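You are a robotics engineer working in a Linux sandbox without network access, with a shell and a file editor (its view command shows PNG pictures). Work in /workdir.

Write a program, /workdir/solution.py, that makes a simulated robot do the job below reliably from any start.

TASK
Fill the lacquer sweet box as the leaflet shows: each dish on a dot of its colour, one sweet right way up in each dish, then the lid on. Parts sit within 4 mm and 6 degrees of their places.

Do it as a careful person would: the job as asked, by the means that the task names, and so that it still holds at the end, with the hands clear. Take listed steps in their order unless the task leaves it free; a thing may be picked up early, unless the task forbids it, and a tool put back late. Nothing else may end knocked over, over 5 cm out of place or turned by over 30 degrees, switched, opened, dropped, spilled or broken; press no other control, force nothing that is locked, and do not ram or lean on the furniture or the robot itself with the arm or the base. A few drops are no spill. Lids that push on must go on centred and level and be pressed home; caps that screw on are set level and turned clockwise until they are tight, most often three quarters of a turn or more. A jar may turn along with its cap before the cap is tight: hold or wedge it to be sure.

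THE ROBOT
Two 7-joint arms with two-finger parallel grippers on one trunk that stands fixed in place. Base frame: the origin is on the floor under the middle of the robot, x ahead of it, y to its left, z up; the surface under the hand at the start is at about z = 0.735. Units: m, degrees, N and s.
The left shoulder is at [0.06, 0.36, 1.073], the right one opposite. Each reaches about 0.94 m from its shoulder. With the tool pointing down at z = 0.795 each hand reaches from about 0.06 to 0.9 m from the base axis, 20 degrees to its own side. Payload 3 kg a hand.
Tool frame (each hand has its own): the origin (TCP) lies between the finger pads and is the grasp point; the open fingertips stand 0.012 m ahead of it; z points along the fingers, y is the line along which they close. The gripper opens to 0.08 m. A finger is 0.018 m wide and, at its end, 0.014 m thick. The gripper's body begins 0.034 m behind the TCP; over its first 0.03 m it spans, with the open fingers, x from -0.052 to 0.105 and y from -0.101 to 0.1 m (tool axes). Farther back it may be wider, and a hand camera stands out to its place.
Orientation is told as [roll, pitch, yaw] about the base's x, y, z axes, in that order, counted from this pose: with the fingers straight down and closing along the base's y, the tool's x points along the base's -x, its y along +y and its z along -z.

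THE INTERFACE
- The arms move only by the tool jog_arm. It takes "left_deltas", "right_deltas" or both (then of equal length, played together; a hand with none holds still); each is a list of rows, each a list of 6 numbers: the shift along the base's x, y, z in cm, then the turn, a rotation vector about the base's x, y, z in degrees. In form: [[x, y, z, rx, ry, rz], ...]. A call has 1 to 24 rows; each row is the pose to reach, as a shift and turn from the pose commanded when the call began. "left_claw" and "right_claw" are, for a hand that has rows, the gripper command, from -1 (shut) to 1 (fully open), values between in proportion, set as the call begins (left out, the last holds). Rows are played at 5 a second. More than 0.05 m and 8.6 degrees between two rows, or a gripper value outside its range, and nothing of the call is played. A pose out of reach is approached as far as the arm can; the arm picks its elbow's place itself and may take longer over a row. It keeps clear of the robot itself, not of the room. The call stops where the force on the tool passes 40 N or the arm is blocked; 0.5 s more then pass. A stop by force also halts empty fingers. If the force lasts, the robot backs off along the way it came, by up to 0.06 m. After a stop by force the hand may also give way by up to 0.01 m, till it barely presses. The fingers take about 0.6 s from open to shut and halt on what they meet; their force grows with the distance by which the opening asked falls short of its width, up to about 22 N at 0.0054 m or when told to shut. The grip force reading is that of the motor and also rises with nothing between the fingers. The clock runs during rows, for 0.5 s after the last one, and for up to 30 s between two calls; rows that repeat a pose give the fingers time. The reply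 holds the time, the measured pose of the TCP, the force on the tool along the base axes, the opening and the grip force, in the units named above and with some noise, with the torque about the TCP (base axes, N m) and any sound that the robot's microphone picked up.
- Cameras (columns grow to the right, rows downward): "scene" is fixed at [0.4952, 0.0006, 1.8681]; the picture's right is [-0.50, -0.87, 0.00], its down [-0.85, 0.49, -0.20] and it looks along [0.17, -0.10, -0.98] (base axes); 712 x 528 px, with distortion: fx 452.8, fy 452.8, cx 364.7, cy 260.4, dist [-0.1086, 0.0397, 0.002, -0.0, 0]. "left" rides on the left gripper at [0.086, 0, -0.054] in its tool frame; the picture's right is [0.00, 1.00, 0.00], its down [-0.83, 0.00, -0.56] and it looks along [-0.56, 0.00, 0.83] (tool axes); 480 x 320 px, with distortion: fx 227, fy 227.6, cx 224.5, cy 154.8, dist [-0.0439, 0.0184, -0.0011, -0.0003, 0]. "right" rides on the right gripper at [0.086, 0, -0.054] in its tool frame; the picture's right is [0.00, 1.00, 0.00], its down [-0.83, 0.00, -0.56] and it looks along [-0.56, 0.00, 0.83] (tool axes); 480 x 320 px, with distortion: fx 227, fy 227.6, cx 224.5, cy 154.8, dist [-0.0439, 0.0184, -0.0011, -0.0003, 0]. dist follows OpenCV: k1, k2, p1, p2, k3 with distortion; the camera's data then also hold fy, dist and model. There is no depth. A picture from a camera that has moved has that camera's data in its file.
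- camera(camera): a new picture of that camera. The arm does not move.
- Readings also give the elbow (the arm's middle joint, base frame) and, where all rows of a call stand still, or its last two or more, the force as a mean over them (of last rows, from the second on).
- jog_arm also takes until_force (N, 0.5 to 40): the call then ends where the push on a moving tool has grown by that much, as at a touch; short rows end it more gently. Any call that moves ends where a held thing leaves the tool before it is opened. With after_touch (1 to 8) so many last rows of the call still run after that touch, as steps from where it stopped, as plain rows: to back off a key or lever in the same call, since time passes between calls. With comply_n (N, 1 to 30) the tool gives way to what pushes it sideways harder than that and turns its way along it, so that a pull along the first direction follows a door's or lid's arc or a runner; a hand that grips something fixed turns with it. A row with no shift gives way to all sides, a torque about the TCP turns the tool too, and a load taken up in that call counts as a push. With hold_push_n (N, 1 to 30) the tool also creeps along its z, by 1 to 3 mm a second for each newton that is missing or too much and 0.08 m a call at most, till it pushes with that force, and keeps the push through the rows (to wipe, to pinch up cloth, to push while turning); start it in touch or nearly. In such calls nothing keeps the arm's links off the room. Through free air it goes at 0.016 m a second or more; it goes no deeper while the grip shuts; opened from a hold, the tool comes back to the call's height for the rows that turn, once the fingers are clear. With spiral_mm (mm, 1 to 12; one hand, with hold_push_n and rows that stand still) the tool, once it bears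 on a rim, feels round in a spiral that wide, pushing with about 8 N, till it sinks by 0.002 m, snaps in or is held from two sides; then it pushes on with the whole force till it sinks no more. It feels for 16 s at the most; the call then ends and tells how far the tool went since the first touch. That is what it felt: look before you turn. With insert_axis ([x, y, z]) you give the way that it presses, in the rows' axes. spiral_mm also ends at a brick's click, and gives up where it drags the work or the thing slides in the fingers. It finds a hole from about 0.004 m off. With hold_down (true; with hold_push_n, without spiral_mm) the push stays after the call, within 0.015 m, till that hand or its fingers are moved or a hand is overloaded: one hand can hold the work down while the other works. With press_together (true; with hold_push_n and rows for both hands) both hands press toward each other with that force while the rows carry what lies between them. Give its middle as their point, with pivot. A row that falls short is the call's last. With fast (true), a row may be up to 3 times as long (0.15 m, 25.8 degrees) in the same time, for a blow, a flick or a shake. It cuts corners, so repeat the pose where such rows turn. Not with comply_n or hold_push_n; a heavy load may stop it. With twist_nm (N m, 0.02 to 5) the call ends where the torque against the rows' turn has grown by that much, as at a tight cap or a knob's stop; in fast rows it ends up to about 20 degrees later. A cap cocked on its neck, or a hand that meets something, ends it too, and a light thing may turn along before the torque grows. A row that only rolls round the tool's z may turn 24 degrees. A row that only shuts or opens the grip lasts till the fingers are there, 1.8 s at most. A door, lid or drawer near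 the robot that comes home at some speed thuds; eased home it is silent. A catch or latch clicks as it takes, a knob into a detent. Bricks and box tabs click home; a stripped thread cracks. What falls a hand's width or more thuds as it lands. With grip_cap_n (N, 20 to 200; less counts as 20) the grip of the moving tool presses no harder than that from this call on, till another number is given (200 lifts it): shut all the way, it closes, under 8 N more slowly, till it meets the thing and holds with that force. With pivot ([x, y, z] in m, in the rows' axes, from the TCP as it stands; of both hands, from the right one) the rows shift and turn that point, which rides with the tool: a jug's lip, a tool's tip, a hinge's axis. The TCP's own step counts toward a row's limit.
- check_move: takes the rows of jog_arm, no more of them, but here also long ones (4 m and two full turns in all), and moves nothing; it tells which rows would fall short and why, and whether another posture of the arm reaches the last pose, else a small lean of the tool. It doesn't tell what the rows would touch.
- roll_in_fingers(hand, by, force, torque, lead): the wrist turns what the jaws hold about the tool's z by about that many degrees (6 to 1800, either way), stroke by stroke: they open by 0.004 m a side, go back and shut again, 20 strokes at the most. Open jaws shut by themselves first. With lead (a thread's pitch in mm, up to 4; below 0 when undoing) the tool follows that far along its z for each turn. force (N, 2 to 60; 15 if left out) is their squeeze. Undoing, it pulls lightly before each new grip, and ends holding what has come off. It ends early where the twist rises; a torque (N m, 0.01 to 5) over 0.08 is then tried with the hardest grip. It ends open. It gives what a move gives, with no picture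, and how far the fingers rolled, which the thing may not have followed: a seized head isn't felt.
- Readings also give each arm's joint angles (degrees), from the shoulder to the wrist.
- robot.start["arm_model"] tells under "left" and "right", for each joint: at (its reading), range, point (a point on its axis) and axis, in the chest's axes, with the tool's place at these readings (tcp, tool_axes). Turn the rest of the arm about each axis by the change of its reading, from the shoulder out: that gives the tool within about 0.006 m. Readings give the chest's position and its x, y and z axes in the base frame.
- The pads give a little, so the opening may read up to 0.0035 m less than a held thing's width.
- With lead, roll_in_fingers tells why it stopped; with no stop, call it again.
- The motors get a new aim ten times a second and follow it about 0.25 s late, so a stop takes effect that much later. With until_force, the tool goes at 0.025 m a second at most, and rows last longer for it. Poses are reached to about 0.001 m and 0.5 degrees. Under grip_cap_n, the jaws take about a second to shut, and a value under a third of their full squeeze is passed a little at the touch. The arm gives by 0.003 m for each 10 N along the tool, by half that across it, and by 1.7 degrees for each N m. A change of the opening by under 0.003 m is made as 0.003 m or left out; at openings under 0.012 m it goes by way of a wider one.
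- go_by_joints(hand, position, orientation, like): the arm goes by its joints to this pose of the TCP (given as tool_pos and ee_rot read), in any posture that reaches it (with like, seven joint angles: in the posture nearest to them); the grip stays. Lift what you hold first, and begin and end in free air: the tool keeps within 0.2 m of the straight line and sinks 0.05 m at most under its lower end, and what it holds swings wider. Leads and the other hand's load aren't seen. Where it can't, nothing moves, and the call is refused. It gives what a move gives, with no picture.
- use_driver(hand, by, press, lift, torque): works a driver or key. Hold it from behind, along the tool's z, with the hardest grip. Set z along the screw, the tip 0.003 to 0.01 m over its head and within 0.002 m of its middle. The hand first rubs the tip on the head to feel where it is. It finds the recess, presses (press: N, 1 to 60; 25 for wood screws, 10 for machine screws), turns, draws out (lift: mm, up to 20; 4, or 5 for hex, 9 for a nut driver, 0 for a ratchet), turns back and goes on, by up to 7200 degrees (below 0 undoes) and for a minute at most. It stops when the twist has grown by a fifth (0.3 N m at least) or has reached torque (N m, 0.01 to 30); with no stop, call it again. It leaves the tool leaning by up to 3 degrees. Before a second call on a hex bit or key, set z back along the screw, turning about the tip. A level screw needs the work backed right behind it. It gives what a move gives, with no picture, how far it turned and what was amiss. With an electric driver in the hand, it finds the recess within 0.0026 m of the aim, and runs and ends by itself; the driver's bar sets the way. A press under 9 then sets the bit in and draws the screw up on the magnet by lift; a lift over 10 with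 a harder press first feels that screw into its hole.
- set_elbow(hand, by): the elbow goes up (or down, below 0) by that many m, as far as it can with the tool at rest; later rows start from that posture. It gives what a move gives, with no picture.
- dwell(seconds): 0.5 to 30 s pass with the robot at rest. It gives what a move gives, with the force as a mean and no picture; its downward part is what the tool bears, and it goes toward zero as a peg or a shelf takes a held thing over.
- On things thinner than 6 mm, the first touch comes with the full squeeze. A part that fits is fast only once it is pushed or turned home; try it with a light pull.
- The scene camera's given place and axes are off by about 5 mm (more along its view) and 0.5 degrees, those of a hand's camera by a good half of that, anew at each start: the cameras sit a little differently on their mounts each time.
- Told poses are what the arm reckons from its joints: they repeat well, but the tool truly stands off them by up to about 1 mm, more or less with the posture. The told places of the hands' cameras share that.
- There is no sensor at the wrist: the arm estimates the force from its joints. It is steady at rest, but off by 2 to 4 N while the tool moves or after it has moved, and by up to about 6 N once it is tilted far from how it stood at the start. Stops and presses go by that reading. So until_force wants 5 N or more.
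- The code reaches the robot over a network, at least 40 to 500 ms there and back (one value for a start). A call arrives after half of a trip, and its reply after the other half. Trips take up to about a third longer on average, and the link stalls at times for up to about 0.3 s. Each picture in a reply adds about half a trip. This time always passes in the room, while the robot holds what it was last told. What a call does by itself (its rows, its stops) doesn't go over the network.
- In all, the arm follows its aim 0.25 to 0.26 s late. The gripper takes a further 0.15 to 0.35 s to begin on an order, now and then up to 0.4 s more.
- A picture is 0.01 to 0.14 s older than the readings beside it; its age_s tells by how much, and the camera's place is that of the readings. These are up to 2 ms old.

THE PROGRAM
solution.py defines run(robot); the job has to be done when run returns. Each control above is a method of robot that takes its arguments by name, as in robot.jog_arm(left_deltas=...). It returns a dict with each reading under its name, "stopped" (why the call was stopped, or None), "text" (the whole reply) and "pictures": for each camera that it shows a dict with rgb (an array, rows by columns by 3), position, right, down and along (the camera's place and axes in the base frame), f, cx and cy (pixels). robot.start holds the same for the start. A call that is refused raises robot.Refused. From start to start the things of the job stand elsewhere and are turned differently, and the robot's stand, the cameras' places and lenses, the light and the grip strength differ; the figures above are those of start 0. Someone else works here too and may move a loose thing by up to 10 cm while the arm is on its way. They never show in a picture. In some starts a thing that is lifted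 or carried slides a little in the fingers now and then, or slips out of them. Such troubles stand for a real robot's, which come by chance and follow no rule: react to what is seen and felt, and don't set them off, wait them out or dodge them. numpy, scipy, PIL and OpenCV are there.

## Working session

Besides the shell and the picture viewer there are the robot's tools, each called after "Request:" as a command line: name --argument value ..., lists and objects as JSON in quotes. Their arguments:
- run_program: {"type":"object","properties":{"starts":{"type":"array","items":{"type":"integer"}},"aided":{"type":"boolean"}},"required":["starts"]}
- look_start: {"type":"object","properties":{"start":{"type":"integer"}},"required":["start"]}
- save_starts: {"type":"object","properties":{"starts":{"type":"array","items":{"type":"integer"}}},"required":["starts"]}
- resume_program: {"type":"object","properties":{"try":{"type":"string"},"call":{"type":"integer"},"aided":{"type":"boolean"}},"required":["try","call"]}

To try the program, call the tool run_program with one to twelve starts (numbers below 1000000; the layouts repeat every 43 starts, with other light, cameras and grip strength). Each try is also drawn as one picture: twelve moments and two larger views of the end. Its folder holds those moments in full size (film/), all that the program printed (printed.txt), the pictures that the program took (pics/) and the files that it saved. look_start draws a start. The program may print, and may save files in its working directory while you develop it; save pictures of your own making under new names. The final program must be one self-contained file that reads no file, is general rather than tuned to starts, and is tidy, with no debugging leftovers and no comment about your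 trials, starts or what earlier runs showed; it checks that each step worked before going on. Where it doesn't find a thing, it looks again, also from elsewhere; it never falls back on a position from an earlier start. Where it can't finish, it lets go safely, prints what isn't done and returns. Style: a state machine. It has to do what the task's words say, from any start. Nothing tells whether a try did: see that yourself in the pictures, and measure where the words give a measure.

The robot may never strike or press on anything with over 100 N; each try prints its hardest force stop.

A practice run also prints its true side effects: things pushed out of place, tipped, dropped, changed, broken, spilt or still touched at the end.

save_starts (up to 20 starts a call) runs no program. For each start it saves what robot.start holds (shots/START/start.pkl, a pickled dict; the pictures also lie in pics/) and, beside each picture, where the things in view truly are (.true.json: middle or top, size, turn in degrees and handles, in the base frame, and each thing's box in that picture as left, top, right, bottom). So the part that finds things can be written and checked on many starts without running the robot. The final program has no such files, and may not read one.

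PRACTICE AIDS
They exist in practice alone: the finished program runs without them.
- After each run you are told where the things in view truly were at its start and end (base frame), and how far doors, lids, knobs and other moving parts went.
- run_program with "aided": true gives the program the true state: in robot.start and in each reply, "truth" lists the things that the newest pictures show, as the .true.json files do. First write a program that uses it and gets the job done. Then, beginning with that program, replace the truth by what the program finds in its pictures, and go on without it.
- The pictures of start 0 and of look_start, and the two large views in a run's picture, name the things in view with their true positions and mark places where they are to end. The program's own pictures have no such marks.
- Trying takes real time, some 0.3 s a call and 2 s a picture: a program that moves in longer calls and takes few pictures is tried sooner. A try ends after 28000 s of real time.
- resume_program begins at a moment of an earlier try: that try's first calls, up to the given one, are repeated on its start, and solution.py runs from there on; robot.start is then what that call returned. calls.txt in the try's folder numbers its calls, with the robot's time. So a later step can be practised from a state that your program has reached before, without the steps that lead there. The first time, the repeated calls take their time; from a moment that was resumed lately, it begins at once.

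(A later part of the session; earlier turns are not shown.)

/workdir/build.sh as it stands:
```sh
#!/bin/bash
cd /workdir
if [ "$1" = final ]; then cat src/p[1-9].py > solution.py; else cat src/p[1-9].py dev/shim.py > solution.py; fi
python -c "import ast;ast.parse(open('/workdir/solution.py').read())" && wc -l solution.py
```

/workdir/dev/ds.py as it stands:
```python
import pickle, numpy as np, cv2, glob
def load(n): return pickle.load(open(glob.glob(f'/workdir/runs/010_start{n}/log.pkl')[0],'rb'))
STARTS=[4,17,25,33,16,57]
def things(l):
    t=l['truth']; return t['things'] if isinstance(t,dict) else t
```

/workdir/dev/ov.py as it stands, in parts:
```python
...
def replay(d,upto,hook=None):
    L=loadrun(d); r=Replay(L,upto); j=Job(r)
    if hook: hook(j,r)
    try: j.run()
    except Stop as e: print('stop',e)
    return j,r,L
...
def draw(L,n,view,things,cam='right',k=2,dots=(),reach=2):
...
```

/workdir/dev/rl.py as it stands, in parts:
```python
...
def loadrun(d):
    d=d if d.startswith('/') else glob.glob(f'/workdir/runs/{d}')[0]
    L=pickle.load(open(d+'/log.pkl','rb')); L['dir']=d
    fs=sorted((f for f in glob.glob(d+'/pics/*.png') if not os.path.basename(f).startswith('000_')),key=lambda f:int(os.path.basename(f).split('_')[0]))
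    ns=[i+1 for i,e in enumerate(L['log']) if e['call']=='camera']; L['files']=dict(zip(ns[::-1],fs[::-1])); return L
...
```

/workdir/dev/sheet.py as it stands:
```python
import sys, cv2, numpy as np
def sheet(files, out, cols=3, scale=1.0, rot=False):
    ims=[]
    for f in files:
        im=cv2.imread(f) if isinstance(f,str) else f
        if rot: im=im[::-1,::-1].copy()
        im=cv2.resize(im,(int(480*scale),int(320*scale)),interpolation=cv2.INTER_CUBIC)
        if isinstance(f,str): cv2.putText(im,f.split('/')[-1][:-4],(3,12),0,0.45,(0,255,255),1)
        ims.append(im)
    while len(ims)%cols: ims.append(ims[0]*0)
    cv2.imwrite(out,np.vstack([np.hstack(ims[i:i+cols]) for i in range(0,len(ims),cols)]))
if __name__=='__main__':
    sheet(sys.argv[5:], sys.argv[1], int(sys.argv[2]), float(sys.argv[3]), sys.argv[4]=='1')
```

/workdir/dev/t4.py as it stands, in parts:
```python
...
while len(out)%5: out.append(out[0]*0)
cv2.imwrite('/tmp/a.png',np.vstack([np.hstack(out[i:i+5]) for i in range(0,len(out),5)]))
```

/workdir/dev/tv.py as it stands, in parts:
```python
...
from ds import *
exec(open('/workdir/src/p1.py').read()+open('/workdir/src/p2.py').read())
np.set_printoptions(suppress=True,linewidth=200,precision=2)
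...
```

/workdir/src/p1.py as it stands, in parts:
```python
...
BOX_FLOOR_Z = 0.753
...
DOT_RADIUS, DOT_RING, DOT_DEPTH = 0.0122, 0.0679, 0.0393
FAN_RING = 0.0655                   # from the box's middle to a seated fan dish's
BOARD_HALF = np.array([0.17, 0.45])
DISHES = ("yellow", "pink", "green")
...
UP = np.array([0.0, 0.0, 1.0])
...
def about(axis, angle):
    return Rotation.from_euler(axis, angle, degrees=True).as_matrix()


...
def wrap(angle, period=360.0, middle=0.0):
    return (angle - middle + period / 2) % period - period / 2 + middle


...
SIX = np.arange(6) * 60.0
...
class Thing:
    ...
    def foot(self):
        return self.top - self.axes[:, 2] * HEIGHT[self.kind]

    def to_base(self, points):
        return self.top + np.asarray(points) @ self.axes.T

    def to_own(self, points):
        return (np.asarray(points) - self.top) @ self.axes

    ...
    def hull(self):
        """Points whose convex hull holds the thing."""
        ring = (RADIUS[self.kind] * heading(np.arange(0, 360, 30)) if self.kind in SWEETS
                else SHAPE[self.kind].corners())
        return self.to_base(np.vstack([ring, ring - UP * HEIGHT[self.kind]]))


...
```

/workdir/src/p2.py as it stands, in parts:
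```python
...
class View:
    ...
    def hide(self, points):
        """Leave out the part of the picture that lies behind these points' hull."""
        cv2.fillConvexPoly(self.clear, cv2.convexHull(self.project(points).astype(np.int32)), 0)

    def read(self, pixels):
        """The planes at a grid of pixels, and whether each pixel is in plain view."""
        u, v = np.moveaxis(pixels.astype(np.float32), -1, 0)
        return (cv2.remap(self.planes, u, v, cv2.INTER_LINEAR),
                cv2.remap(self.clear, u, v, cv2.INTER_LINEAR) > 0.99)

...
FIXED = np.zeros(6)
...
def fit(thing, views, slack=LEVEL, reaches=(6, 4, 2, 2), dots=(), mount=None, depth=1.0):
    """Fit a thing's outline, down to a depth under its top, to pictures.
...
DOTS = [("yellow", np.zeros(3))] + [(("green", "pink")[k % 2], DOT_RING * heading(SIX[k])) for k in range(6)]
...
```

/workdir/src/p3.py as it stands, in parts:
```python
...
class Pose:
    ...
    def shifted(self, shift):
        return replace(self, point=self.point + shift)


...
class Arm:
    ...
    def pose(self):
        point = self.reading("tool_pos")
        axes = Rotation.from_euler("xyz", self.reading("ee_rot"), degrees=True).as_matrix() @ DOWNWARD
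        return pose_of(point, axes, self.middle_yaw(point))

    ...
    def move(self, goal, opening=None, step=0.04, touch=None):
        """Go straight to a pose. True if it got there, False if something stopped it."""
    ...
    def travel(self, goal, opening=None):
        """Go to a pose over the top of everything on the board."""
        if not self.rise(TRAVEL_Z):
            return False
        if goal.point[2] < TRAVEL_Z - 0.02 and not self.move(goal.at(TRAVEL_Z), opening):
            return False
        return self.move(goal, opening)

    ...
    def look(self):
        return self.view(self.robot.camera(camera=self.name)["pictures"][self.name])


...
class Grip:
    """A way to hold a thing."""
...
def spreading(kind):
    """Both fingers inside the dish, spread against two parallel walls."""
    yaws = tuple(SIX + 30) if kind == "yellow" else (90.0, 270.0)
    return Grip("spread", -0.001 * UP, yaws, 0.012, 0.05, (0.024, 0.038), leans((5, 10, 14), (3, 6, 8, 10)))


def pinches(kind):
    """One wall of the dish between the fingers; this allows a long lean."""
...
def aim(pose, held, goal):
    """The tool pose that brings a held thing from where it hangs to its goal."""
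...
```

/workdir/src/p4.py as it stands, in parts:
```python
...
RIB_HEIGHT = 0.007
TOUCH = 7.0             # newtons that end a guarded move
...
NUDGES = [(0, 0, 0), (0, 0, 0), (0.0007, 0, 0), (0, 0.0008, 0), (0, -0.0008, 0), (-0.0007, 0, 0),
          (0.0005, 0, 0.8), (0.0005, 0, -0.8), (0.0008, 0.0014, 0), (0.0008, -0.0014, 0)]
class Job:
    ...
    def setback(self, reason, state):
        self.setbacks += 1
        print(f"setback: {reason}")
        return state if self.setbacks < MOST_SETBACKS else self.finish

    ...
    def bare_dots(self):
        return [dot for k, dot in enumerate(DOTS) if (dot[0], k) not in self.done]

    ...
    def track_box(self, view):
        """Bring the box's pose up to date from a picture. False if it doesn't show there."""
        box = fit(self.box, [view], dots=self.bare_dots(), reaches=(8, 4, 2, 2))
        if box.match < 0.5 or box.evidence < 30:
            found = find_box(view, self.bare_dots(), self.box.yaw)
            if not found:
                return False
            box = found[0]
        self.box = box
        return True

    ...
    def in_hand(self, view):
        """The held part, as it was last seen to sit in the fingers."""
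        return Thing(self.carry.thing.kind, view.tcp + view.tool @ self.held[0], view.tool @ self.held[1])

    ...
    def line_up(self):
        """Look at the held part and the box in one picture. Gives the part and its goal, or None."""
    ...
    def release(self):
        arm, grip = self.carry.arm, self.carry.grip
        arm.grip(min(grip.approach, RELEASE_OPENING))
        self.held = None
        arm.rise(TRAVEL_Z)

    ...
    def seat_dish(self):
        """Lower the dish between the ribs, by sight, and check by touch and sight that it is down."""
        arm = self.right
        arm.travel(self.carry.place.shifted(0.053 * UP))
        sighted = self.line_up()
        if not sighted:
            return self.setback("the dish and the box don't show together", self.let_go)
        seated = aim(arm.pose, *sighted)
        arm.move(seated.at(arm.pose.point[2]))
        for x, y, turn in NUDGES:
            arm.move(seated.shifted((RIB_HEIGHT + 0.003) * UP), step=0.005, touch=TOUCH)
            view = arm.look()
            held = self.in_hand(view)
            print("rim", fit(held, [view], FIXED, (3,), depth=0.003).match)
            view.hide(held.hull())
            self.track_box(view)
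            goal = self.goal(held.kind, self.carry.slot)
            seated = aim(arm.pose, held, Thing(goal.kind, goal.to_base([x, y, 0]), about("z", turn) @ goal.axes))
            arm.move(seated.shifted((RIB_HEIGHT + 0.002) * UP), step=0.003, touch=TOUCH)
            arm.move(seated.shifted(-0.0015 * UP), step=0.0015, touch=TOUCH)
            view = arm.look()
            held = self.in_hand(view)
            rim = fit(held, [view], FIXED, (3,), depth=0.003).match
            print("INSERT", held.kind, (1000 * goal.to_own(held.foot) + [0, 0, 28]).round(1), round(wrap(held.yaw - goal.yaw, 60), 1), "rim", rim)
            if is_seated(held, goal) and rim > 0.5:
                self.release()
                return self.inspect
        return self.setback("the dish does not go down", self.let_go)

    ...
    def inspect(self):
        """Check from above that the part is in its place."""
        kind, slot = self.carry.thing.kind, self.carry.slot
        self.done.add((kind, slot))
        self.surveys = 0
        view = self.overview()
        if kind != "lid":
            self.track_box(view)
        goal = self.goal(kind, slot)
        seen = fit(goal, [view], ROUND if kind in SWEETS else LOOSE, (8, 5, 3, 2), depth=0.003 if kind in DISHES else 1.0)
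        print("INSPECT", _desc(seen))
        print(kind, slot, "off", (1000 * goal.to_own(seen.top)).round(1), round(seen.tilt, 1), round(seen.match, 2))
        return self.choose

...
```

```bash
cd /workdir && grep -n -E "0\.06[0-9]|until|INS" dev/old_collect.py | head -20; ls runs; grep -n -B22 -A12 "INSPECT pink" runs/012_start25/out.txt | cut -c1-220; python - <<'EOF'
import sys; sys.path.insert(0,'dev')
from rl import *
L=loadrun('012_start25')
for i,e in enumerate(L['log']):
    if e['call']=='camera' and i>45:
        T=e['reply']['truth']; print(i+1,[(t['name'][:6],t['centre'],t['yaw'],t['tilt']) for t in T if 'centre' in t and np.hypot(t['centre'][0]-0.7,t['centre'][1]+0.23)<0.08 and 'board' not in t['name']])
EOF
```

```text
89:            g.move(h,over(c,0.80,yaw),ori(yaw)); g.move(h,over(c,z,yaw),step=0.01,until_force=8)
99:        g.move(h,over(c,0.795,yaw),ori(yaw)); g.move(h,over(c,0.773,yaw),step=0.01,until_force=8); g.grip(h,0.05,n=4)
104:            p=box+0.0625*np.array([np.cos(np.radians(a)),np.sin(np.radians(a))]); y2=yaw+d
004_start11
005_start1
006_start1
007_start1
008_start1
009_start1
010_start16
010_start17
010_start25
010_start33
010_start4
010_start57
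011_start1
011_start17
011_start25
011_start4
012_start1
012_start17
012_start25
012_start4
110-60 t=122.9 r [0.6322, -0.2299, 0.7908] [-0.1, 0.3, 89.5] F[2.6, 1.1, -0.1] o=0.0322 g=0.1
111-61 camera right
112-rim 0.9340659340659341
113-   track_box True box [0.6975, -0.2312, 0.793] yaw -0.4 tilt 0.0 m 0.67 sh 0.18
114-62 t=124.6 r [0.632, -0.2307, 0.7897] [-0.1, 0.3, 89.9] F[3.1, 0.4, 1.4] o=0.0322 g=0.0
115-63 t=127.0 r [0.6333, -0.2301, 0.783] [0.0, 0.3, 90.0] F[0.9, -0.3, 1.7] o=0.032 g=0.1 STOP stopped in row 8 (right hand): the force on the tool changed by as much as was asked; the 
116-64 camera right
117-INSERT pink [-1.1 -0.3  2.4] 0.2 rim 0.9560439560439561
118-65 t=128.9 r [0.6311, -0.2309, 0.7904] [-0.1, 0.3, 90.0] F[1.0, -1.1, 1.1] o=0.0322 g=0.1
119-66 camera right
120-rim 0.9560439560439561
121-   track_box False box [0.6975, -0.2312, 0.793] yaw -0.4 tilt 0.0 m 0.67 sh 0.18
122-67 t=130.7 r [0.6326, -0.2303, 0.7905] [-0.1, 0.3, 89.5] F[0.9, -0.5, 0.2] o=0.0322 g=0.1
123-68 t=133.3 r [0.6329, -0.2303, 0.7824] [0.0, 0.3, 89.6] F[2.2, 1.4, 6.3] o=0.032 g=0.1
124-69 camera right
125-INSERT pink [-0.7 -0.1  1.8] -0.2 rim 0.9560439560439561
126-70 t=136.0 r [0.632, -0.2304, 0.7792] [-0.1, 0.5, 90.0] F[-0.2, 0.0, 2.9] o=0.012 g=0.0
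127-71 t=137.8 r [0.6324, -0.2303, 0.8451] [-0.2, 0.5, 90.0] F[1.2, 1.0, 1.2] o=0.012 g=0.2
128-== inspect (call 71)
129-72 t=141.6 r [0.6976, -0.2308, 0.9296] [-0.1, 14.8, -0.3] F[-0.6, -1.7, 1.7] o=0.0801 g=0.1
130-73 camera right
131-   track_box True box [0.6967, -0.2305, 0.793] yaw -0.2 tilt 0.0 m 0.92 sh 1.00 | true [0.697, -0.231, 0.77] yaw -90.0 tilt 0 err [-0.3, 0.5, 0.0]
132:INSPECT pink [0.6329, -0.2299, 0.782] yaw 180.0 tilt 0.3 m 0.95 sh 1.00 | true [0.633, -0.231, 0.767] yaw -90.0 tilt 0 err [-0.0, 1.1, 1.0]
133-pink 4 off [-1.7 -0.5  1. ] 0.3 0.95
134-== choose (call 73)
135-   plan right spread pink [0.5489, 0.198, 0.775] yaw -166.6 tilt 0.0 m 0.68 sh 1.00 | true [0.548, 0.198, 0.761] yaw -76.0 tilt 0 err [0.9, -0.0, 0.0] -> slot 2 [0.73, -0.174, 0.781] pick [103.0, 0.0, 0.0] place [-30
136-== approach (call 73)
137-74 t=146.2 r [0.5484, 0.1979, 0.859] [-0.1, 0.0, 103.5] F[-0.1, 0.0, 0.6] o=0.0122 g=0.0
138-75 camera right
139-   sight pink [0.5475, 0.1989, 0.775] yaw -166.5 tilt 0.0 m 0.92 sh 1.00 | true [0.548, 0.198, 0.761] yaw -76.0 tilt 0 err [-0.5, 0.9, 0.0]
140-76 t=148.1 r [0.5478, 0.1985, 0.8087] [0.0, 0.1, 103.4] F[-0.7, 0.3, -0.5] o=0.0122 g=0.1
141-77 camera right
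142-   sight pink [0.5478, 0.1983, 0.775] yaw -166.6 tilt 0.0 m 0.97 sh 0.61 | true [0.548, 0.198, 0.761] yaw -76.0 tilt 0 err [-0.2, 0.3, 0.0]
143-== grasp (call 77)
144-78 t=150.0 r [0.5478, 0.1984, 0.7997] [-0.1, 0.0, 103.4] F[-0.6, 2.2, 2.4] o=0.0122 g=0.1
47 [('yellow', [0.698, -0.231, 0.767], -90.0, 0), ('lacque', [0.698, -0.231, 0.77], -90.0, 0)]
49 [('yellow', [0.698, -0.231, 0.767], -90.0, 0)]
51 [('yellow', [0.698, -0.231, 0.767], -90.0, 0)]
56 [('yellow', [0.698, -0.231, 0.767], -90.0, 0)]
58 [('pink f', [0.633, -0.231, 0.82], -90.0, 1), ('yellow', [0.698, -0.231, 0.767], -90.0, 0)]
61 [('pink f', [0.632, -0.231, 0.777], -90.0, 1), ('yellow', [0.698, -0.231, 0.767], -90.0, 0)]
64 [('pink f', [0.633, -0.231, 0.77], -90.0, 1), ('yellow', [0.697, -0.231, 0.767], -90.0, 0)]
66 [('pink f', [0.631, -0.232, 0.777], -90.0, 1), ('yellow', [0.697, -0.231, 0.767], -90.0, 0)]
69 [('pink f', [0.633, -0.231, 0.769], -90.0, 1), ('yellow', [0.697, -0.231, 0.767], -90.0, 0)]
73 [('pink f', [0.633, -0.231, 0.767], -90.0, 0), ('yellow', [0.697, -0.231, 0.767], -90.0, 0), ('lacque', [0.697, -0.231, 0.77], -90.0, 0)]
75 [('pink f', [0.633, -0.231, 0.767], -90.0, 0), ('yellow', [0.697, -0.231, 0.767], -90.0, 0)]
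77 [('pink f', [0.633, -0.231, 0.767], -90.0, 0), ('yellow', [0.697, -0.231, 0.767], -90.0, 0)]
82 [('pink f', [0.633, -0.231, 0.767], -90.0, 0), ('yellow', [0.697, -0.231, 0.767], -90.0, 0)]
84 [('pink f', [0.633, -0.231, 0.767], -90.0, 0), ('pink f', [0.729, -0.174, 0.821], 150.0, 1), ('yellow', [0.697, -0.231, 0.767], -90.0, 0), ('lacque', [0.697, -0.231, 0.77], -90.0, 0)]
87 [('pink f', [0.633, -0.231, 0.767], -90.0, 0), ('pink f', [0.728, -0.174, 0.777], 151.0, 1), ('yellow', [0.697, -0.231, 0.767], -90.0, 0), ('lacque', [0.697, -0.231, 0.77], -90.0, 0)]
90 [('pink f', [0.633, -0.23, 0.767], -89.0, 0), ('pink f', [0.729, -0.173, 0.772], 151.0, 0), ('yellow', [0.697, -0.23, 0.767], -90.0, 0), ('lacque', [0.697, -0.23, 0.77], -90.0, 0)]
92 [('pink f', [0.633, -0.23, 0.767], -89.0, 0), ('pink f', [0.728, -0.173, 0.777], 151.0, 1), ('yellow', [0.697, -0.23, 0.767], -89.0, 0), ('lacque', [0.697, -0.23, 0.77], -89.0, 0)]
95 [('pink f', [0.633, -0.23, 0.767], -89.0, 0), ('pink f', [0.729, -0.172, 0.773], 151.0, 1), ('yellow', [0.697, -0.23, 0.767], -89.0, 0), ('lacque', [0.697, -0.229, 0.77], -89.0, 0)]
97 [('pink f', [0.633, -0.23, 0.767], -89.0, 0), ('pink f', [0.729, -0.172, 0.777], 151.0, 1), ('yellow', [0.697, -0.23, 0.767], -89.0, 0), ('lacque', [0.697, -0.229, 0.77], -89.0, 0)]
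100 [('pink f', [0.634, -0.229, 0.767], -89.0, 0), ('pink f', [0.729, -0.171, 0.773], 151.0, 1), ('yellow', [0.698, -0.229, 0.767], -89.0, 0), ('lacque', [0.698, -0.228, 0.77], -89.0, 0)]
102 [('pink f', [0.634, -0.229, 0.767], -89.0, 0), ('pink f', [0.73, -0.171, 0.777], 151.0, 1), ('yellow', [0.698, -0.229, 0.767], -89.0, 0), ('lacque', [0.698, -0.228, 0.77], -89.0, 0)]
105 [('pink f', [0.634, -0.229, 0.767], -89.0, 0), ('pink f', [0.728, -0.172, 0.774], 151.0, 1), ('yellow', [0.698, -0.229, 0.767], -89.0, 0), ('lacque', [0.698, -0.228, 0.77], -89.0, 0)]
107 [('pink f', [0.634, -0.229, 0.767], -89.0, 0), ('pink f', [0.728, -0.171, 0.776], 151.0, 1), ('yellow', [0.698, -0.229, 0.767], -89.0, 0), ('lacque', [0.698, -0.228, 0.77], -89.0, 0)]
110 [('pink f', [0.634, -0.229, 0.767], -89.0, 0), ('pink f', [0.73, -0.171, 0.771], 151.0, 1), ('yellow', [0.698, -0.228, 0.767], -89.0, 0), ('lacque', [0.698, -0.228, 0.77], -89.0, 0)]
112 [('pink f', [0.635, -0.229, 0.767], -89.0, 0), ('pink f', [0.73, -0.17, 0.778], 151.0, 1), ('yellow', [0.699, -0.228, 0.767], -89.0, 0), ('lacque', [0.699, -0.227, 0.77], -89.0, 0)]
115 [('pink f', [0.635, -0.229, 0.767], -89.0, 0), ('pink f', [0.73, -0.17, 0.772], 151.0, 1), ('yellow', [0.699, -0.228, 0.767], -89.0, 0), ('lacque', [0.699, -0.227, 0.77], -89.0, 0)]
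117 [('pink f', [0.635, -0.229, 0.767], -89.0, 0), ('pink f', [0.729, -0.17, 0.777], 151.0, 1), ('yellow', [0.699, -0.228, 0.767], -89.0, 0), ('lacque', [0.699, -0.227, 0.77], -89.0, 0)]
120 [('pink f', [0.636, -0.227, 0.767], -88.0, 0), ('pink f', [0.73, -0.169, 0.771], 153.0, 1), ('yellow', [0.7, -0.226, 0.767], -88.0, 0), ('lacque', [0.7, -0.225, 0.77], -88.0, 0)]
122 [('pink f', [0.636, -0.227, 0.767], -88.0, 0), ('pink f', [0.729, -0.168, 0.778], 152.0, 1), ('yellow', [0.7, -0.226, 0.767], -88.0, 0), ('lacque', [0.7, -0.225, 0.77], -88.0, 0)]
125 [('pink f', [0.637, -0.226, 0.767], -88.0, 0), ('pink f', [0.731, -0.167, 0.772], 152.0, 1), ('yellow', [0.701, -0.225, 0.767], -88.0, 0), ('lacque', [0.701, -0.224, 0.77], -88.0, 0)]
127 [('pink f', [0.637, -0.226, 0.767], -88.0, 0), ('pink f', [0.73, -0.166, 0.777], 151.0, 1), ('yellow', [0.701, -0.224, 0.767], -88.0, 0), ('lacque', [0.701, -0.224, 0.77], -88.0, 0)]
130 [('pink f', [0.637, -0.226, 0.767], -88.0, 0), ('pink f', [0.73, -0.165, 0.773], 152.0, 1), ('yellow', [0.701, -0.224, 0.767], -88.0, 0), ('lacque', [0.701, -0.224, 0.77], -88.0, 0)]
132 [('pink f', [0.637, -0.226, 0.767], -88.0, 0), ('pink f', [0.73, -0.165, 0.776], 152.0, 1), ('yellow', [0.701, -0.224, 0.767], -88.0, 0), ('lacque', [0.701, -0.224, 0.77], -88.0, 0)]
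135 [('pink f', [0.638, -0.225, 0.767], -88.0, 0), ('pink f', [0.733, -0.167, 0.772], 152.0, 1), ('yellow', [0.701, -0.224, 0.767], -88.0, 0), ('lacque', [0.701, -0.223, 0.77], -88.0, 0)]
```

```bash
cd /workdir && sed -n 95,125p dev/old_collect.py; python - <<'EOF'
import sys; sys.path.insert(0,'dev')
from ds import *
for s in STARTS:
    L=load(s)
    for l in L:
        T=things(l)
        if not T: continue
        b=[t for t in T if t['name']=='lacquer sweet box']
        if not b: continue
        b=np.array(b[0]['centre'][:2])
        for t in T:
            if 'fan' in t['name'] and np.linalg.norm(np.array(t['centre'][:2])-b)<0.09 and t['centre'][2]<0.78: print(s,l['tag'],t['name'][:4],np.array(t['centre'][:2])-b,round(np.linalg.norm(np.array(t['centre'][:2])-b),4),t['centre'][2],t['yaw'],t['tilt'])
EOF
cat runs/009_start1/out.txt 2>/dev/null | cut -c1-200 | tail -60
```

```text
        look(h,over(c,0.89,yaw,0.02),ori(yaw),'dish',claw=-0.62)
        t=near(g,t); c=t['centre']; yaw=wrap(t['yaw'],180 if 'fan' in t['name'] else 60,60)
        look(h,over(c,0.83,yaw),ori(yaw),'dish')
        t=near(g,t); c=t['centre']; yaw=wrap(t['yaw'],180 if 'fan' in t['name'] else 60,60)
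        g.move(h,over(c,0.795,yaw),ori(yaw)); g.move(h,over(c,0.773,yaw),step=0.01,until_force=8); g.grip(h,0.05,n=4)
        g.move(h,over(c,0.84,yaw))
        if 'fan' in t['name']:
            a=wrap(t['yaw']+270,60,0)*0+np.random.choice([120,180,240]); d=wrap(a-(t['yaw']+270),360,0)
            if not -100<yaw+d<200: d=wrap(180-(t['yaw']+270),360,0); a=180
            p=box+0.0625*np.array([np.cos(np.radians(a)),np.sin(np.radians(a))]); y2=yaw+d
        else: p=box; y2=90
        look(h,over(p,0.83,y2),ori(y2),'helddish')
        g.move(h,over(p,0.84,y2)); g.move(h,over(c,0.84,yaw),ori(yaw)); g.move(h,over(c,0.774,yaw),step=0.02); g.grip(h,0.015,n=3); g.move(h,over(c,0.84,yaw))
   truth pink fan dish [0.633, -0.131, 0.769] -92.0 1 [0.11, 0.065, 0.028]
off 1.5 0 0 -> [ 1.7 -0.2  7. ] [0.0, 1.2, 0.4] [0.0, 0.0, 90.1] 51.1
    sp [2.1 3.2 1. ] [0.6, 0.7, 1.2] [2.1, -0.3, 88.8] 58.5 stopped in row 3 (right hand): it sank and bears again, or is held from two sides; the commanded pose is now the measured one ['the right to
   truth pink fan dish [0.634, -0.127, 0.768] -91.0 2 [0.11, 0.065, 0.028]
off 0 2 0 -> [-0.2  1.8  7.1] [-0.6, 1.6, 0.7] [-0.1, -0.1, 90.3] 64.5
    sp [0.6 4.  1.3] [-0.2, 0.4, 0.2] [2.0, -0.5, 89.3] 69.7 stopped in row 3 (right hand): it sank and bears again, or is held from two sides; the commanded pose is now the measured one ['the right t
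   truth pink fan dish [0.633, -0.127, 0.768] -91.0 2 [0.11, 0.065, 0.028]
off 1 -1.5 0 -> [ 1.1 -1.1  7.2] [-1.3, 0.8, 0.0] [-0.5, 0.3, 89.7] 76.0
    sp [ 0.9 -2.9  6.5] [0.6, -2.2, 8.6] [-0.5, 0.0, 90.0] 93.5 None ['the right tool went since the first touch: [-0.0008, -0.0008, -0.0002]']
   truth pink fan dish [0.634, -0.133, 0.774] -90.0 1 [0.11, 0.065, 0.028]
off 0 0 1 -> [-0.7 -0.2  6.8] [-1.1, 0.8, 0.2] [0.0, 0.0, 91.1] 99.6
    sp [-0.3  0.1  1. ] [0.5, 1.2, 0.5] [2.1, -0.5, 89.2] 103.3 stopped in row 3 (right hand): it sank and bears again, or is held from two sides; the commanded pose is now the measured one ['the righ
   truth pink fan dish [0.632, -0.131, 0.768] -91.0 2 [0.11, 0.065, 0.028]
off 0 0 -2 -> [0.4 0.1 7.9] [-0.1, 0.7, 0.4] [-0.2, 0.0, 87.9] 109.6
    sp [ 5.2 -2.4  1.2] [1.0, 1.2, 0.6] [2.1, 0.3, 88.8] 117.5 stopped in row 3 (right hand): it sank and bears again, or is held from two sides; the commanded pose is now the measured one ['the right
   truth pink fan dish [0.637, -0.133, 0.768] -91.0 2 [0.11, 0.065, 0.028]
off 0 0 0 -> [0.5 0.3 6.7] [0.7, 1.9, -0.6] [-0.1, 0.0, 90.1] 123.7
    sp [ 2.8 -3.4  1.2] [0.9, 1.0, 0.2] [2.2, 0.2, 90.2] 129.2 stopped in row 3 (right hand): it sank and bears again, or is held from two sides; the commanded pose is now the measured one ['the right
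   truth pink fan dish [0.635, -0.134, 0.768] -90.0 2 [0.11, 0.065, 0.028]
[ 3.  -3.7  2.2] [0.0, 1.4, -0.4] [2.3, 0.1, 90.2] 132.6
play [1, 0] [ 7.7 -3.6  2.2] [-0.1, 0.8, -0.2] [2.3, 0.1, 90.2] 136.1
play [-1, 0] [ 1.9 -4.2  2.8] [1.0, 0.1, -0.9] [2.4, 0.1, 90.2] 139.9
play [0, 1] [3.1 0.7 1.7] [0.4, -1.0, 1.1] [2.3, 0.1, 90.1] 144.4
play [0, -1] [ 3.3 -7.9  2.4] [1.8, -0.2, -1.2] [2.3, 0.1, 90.2] 150.3
STOP stopped in row 6 (right hand): the torque grew by the amount asked; the commanded pose is now the measured one
twist 4 [ 2.5 -3.4  2.5] [0.4, 1.1, 0.2] [1.9, -0.1, 91.5] 154.4 [-0.19, -0.12, -0.24]
STOP stopped in row 6 (right hand): the torque grew by the amount asked; the commanded pose is now the measured one
twist -4 [ 3.  -3.6  1.8] [0.1, 1.9, -0.1] [2.3, 0.1, 89.3] 158.7 [-0.23, -0.14, -0.11]
grip 0.015 -> 0.0148 0.1 [-0.7, 0.9, 0.2] None
   truth pink fan dish [0.635, -0.134, 0.767] -90.0 0 [0.11, 0.065, 0.028]
   truth yellow six-sided dish [0.518, -0.025, 0.761] -90.0 0 [0.071, 0.061, 0.028]
   truth yellow six-sided dish [0.518, -0.025, 0.761] -90.0 0 [0.071, 0.061, 0.028]
grip 0.05 -> 0.0283 0.1 [1.2, 0.4, 0.4] None
   truth yellow six-sided dish [0.518, -0.025, 0.829] -90.0 0 [0.071, 0.061, 0.028]
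 right [0.5182, -0.0247, 0.8393] [0.0, 0.1, 89.9] F [-0.6, 0.2, -0.5] op 0.0283 0.0 q [12.8, 26.4, 22.8, 122.9, -18.1, 33.9, -41.2] t 177.5
off 1.5 0 0 -> [ 2.1 -0.6  6.7] [0.4, 0.0, -0.3] [-0.1, -0.2, 89.9] 187.5
    sp [ 1.7 -4.9 -0.4] [-1.4, 0.6, 0.4] [0.3, 0.2, 89.9] 192.6 stopped in row 3 (right hand): it sank and bears again, or is held from two sides; the commanded pose is now the measured one ['the righ
   truth yellow six-sided dish [0.7, -0.135, 0.767] -90.0 0 [0.071, 0.061, 0.028]
off 0 2 0 -> [-0.3  1.6  6.8] [0.1, 1.2, 1.0] [-0.2, 0.1, 89.9] 198.7
    sp [-0.3  1.3  6.3] [1.5, 3.8, 8.8] [0.0, -0.2, 89.8] 216.2 None ['the right tool went since the first touch: [-0.0002, -0.0002, -0.0004]']
   truth yellow six-sided dish [0.698, -0.129, 0.774] -90.0 1 [0.071, 0.061, 0.028]
off 1 -1.5 0 -> [ 1.8 -1.9  6.9] [1.3, 0.5, 0.7] [0.3, 0.0, 90.1] 222.5
    sp [-2.5 -4.7 -0.4] [-0.4, 0.4, 1.8] [0.0, 0.7, 89.7] 228.6 stopped in row 3 (right hand): it sank and bears again, or is held from two sides; the commanded pose is now the measured one ['the righ
   truth yellow six-sided dish [0.695, -0.135, 0.767] -90.0 0 [0.071, 0.061, 0.028]
off 1 1 2 -> [1.7 0.3 6.9] [1.3, 1.1, 0.8] [0.0, -0.1, 92.0] 234.9
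    sp [ 1.5 -0.8  6.4] [1.0, 2.8, 7.6] [-0.1, 0.2, 92.2] 252.5 None ['the right tool went since the first touch: [-0.0003, -0.0014, -0.0001]']
   truth yellow six-sided dish [0.7, -0.131, 0.774] -88.0 0 [0.071, 0.061, 0.028]
off 0 0 0 -> [0.4 0.  6.5] [0.8, 2.5, 0.1] [-0.1, 0.1, 89.9] 258.9
    sp [ 0.5 -0.3  6. ] [1.1, 2.9, 10.0] [-0.1, -0.6, 89.8] 276.5 None ['the right tool went since the first touch: [0.0, -0.0003, -0.0004]']
   truth yellow six-sided dish [0.699, -0.13, 0.774] -90.0 1 [0.071, 0.061, 0.028]
[-0.5 -2.8  6.3] [0.3, -0.4, -0.4] [0.0, -0.2, 89.8] 280.0
play [1, 0] [ 5.2 -2.9  6.7] [0.5, 0.5, 0.8] [0.0, -0.1, 89.8] 283.6
play [-1, 0] [-4.8 -3.2  6.1] [3.4, -0.5, 2.3] [-0.1, -0.2, 89.8] 288.7
play [0, 1] [0.6 1.6 7. ] [-0.6, -2.0, 2.8] [0.1, -0.2, 89.7] 294.0
play [0, -1] [-0.7 -6.3  6.4] [0.8, 4.3, 3.5] [-0.2, -0.4, 90.0] 300.1
STOP stopped in row 11 (right hand): the torque grew by the amount asked; the commanded pose is now the measured one
twist 4 [-0.2 -3.4  6.5] [-0.5, 1.2, 1.0] [0.2, 0.4, 92.6] 305.1 [-0.24, -0.17, -0.24]
twist -4 [-1.1 -2.9  6.6] [0.5, 0.7, -0.1] [0.0, -0.2, 86.1] 311.0 [-0.12, -0.11, -0.23]
grip 0.015 -> 0.0154 0.0 [2.0, 1.0, -0.9] None
   truth yellow six-sided dish [0.698, -0.133, 0.774] -90.0 0 [0.071, 0.061, 0.028]
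```

```bash
cd /workdir && cat > dev/x1.py <<'EOF'
from ov import *
rec=[]
def hook(j,r):
    f=j.track_box
    def g(view):
        h=f(view); rec.append((r.n,view,j.box,j.in_hand(view) if j.held else None)); return h
    j.track_box=g
j,r,L=replay('012_start25',88,hook)
ims=[draw(L,n,v,[b]+([h] if h else []),dots=DOTS[1:]) for n,v,b,h in rec if n in (58,61,84,87)]
cv2.imwrite('/tmp/a.png',np.vstack([np.hstack(ims[:2]),np.hstack(ims[2:])]))
EOF
cat >> dev/ov.py <<'EOF'
def _desc(t): return ''
EOF
python dev/x1.py >/dev/null
```

```text
(no output)
```

View /tmp/a.png

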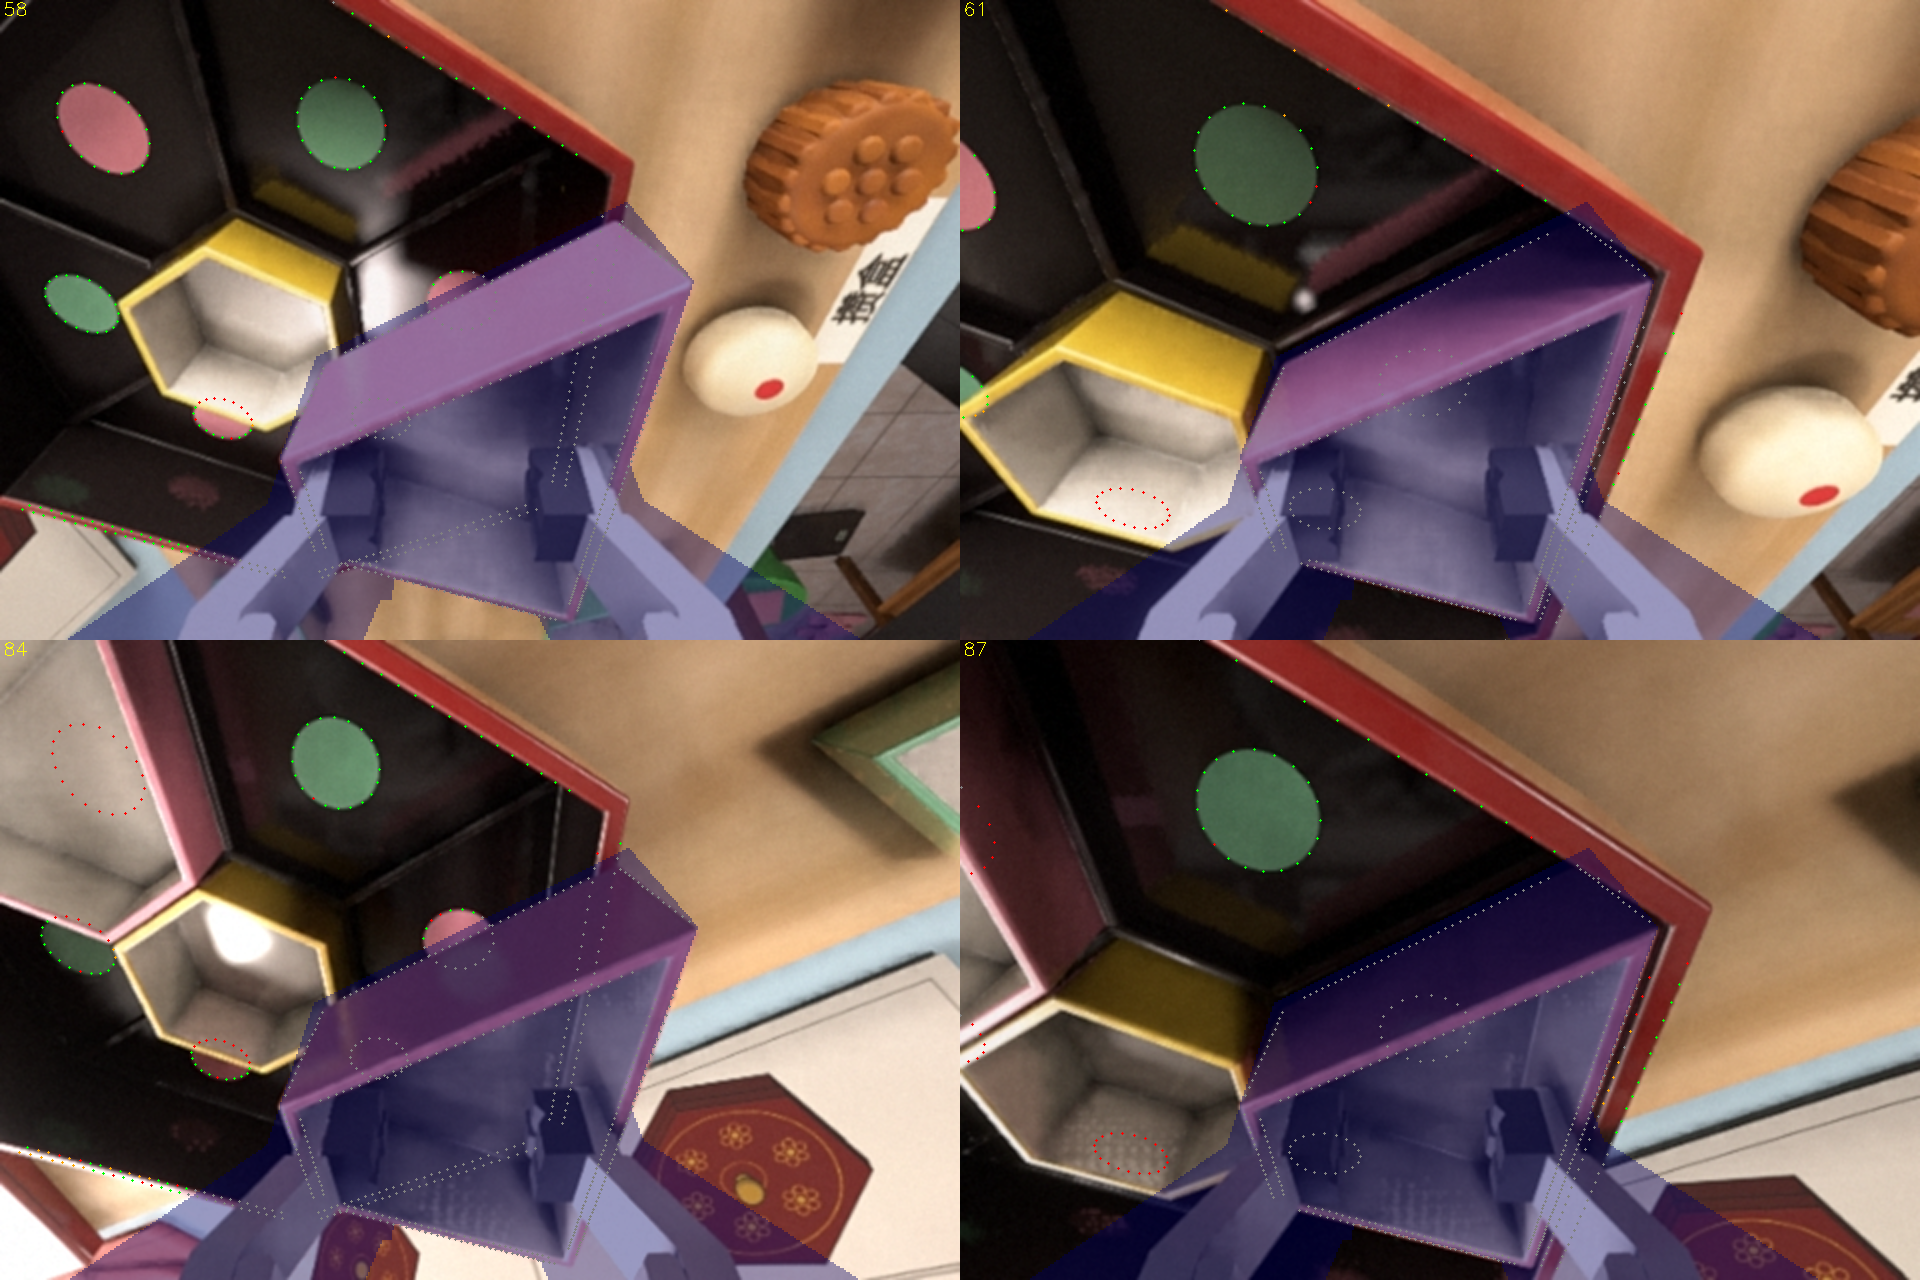

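```bash
cd /workdir && python - <<'EOF'
s=open('src/p1.py').read()
s=s.replace("FAN_RING = 0.0655 ","FAN_RING = 0.0647 ")
open('src/p1.py','w').write(s)
s=open('src/p3.py').read()
s=s.replace('''    """Both fingers inside the dish, spread against two parallel walls."""
    yaws = tuple(SIX + 30) if kind == "yellow" else (90.0, 270.0)
    return Grip("spread", -0.001 * UP, yaws,''','''    """Both fingers inside the dish, spread against two parallel walls.

    A fan dish is held high up, or the outer finger would meet the box's rim.
    """
    yaws, z = (tuple(SIX + 30), -0.001) if kind == "yellow" else ((90.0, 270.0), 0.003)
    return Grip("spread", z * UP, yaws,''')
open('src/p3.py','w').write(s)
s=open('src/p4.py').read()
a=s.index("        arm.travel(self.carry.place.shifted(0.053 * UP))"); b=s.index('        return self.setback("the dish does not go down"')
s=s[:a]+'''        seated = self.carry.place
        arm.travel(seated.shifted(0.053 * UP))
        for x, y, turn in NUDGES:
            sighted = self.line_up()
            if not sighted:
                return self.setback("the dish and the box don't show together", self.let_go)
            held, goal = sighted
            seated = aim(arm.pose, held, Thing(goal.kind, goal.to_base([x, y, 0]), about("z", turn) @ goal.axes))
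            arm.move(seated.shifted(0.048 * UP))
            for height, step in ((0.016, 0.006), (0.009, 0.002), (0.001, 0.0015)):
                if height == 0.001: print("PRE", (1000 * (arm.pose.point - seated.point) @ goal.axes).round(1), round(arm.pose.yaw - seated.yaw, 1))
                if not arm.move(seated.shifted(height * UP), step=step, touch=TOUCH):
                    break
            view = arm.look()
            held = self.in_hand(view)
            rim = fit(held, [view], FIXED, (3,), depth=0.003).match
            print("INSERT", held.kind, self.carry.slot, (x, y, turn), (1000 * goal.to_own(held.foot) + [0, 0, 28]).round(1), round(wrap(held.yaw - goal.yaw, 60), 1), "rim", round(rim, 2))
            if held.foot[2] < BOX_FLOOR_Z + RIB_HEIGHT / 2 and rim > 0.5:
                self.release()
                return self.inspect
            arm.move(seated.shifted(0.053 * UP), step=0.01)
'''+s[b:]
s=s.replace('''        box = fit(self.box, [view], dots=self.bare_dots(), reaches=(8, 4, 2, 2))
''','''        for kind, slot in self.done:
            if kind in DISHES:
                view.hide(self.goal(kind, slot).hull())
        box = fit(self.box, [view], dots=self.bare_dots(), reaches=(8, 4, 2, 2))
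''')
s=s.replace('''        if kind != "lid":
            self.track_box(view)
        goal = self.goal(kind, slot)
''','''        if kind != "lid":
            clear = view.clear.copy()
            self.track_box(view)
            view.clear = clear
        goal = self.goal(kind, slot)
''')
open('src/p4.py','w').write(s)
EOF
./build.sh
```

```text
1351 solution.py
```

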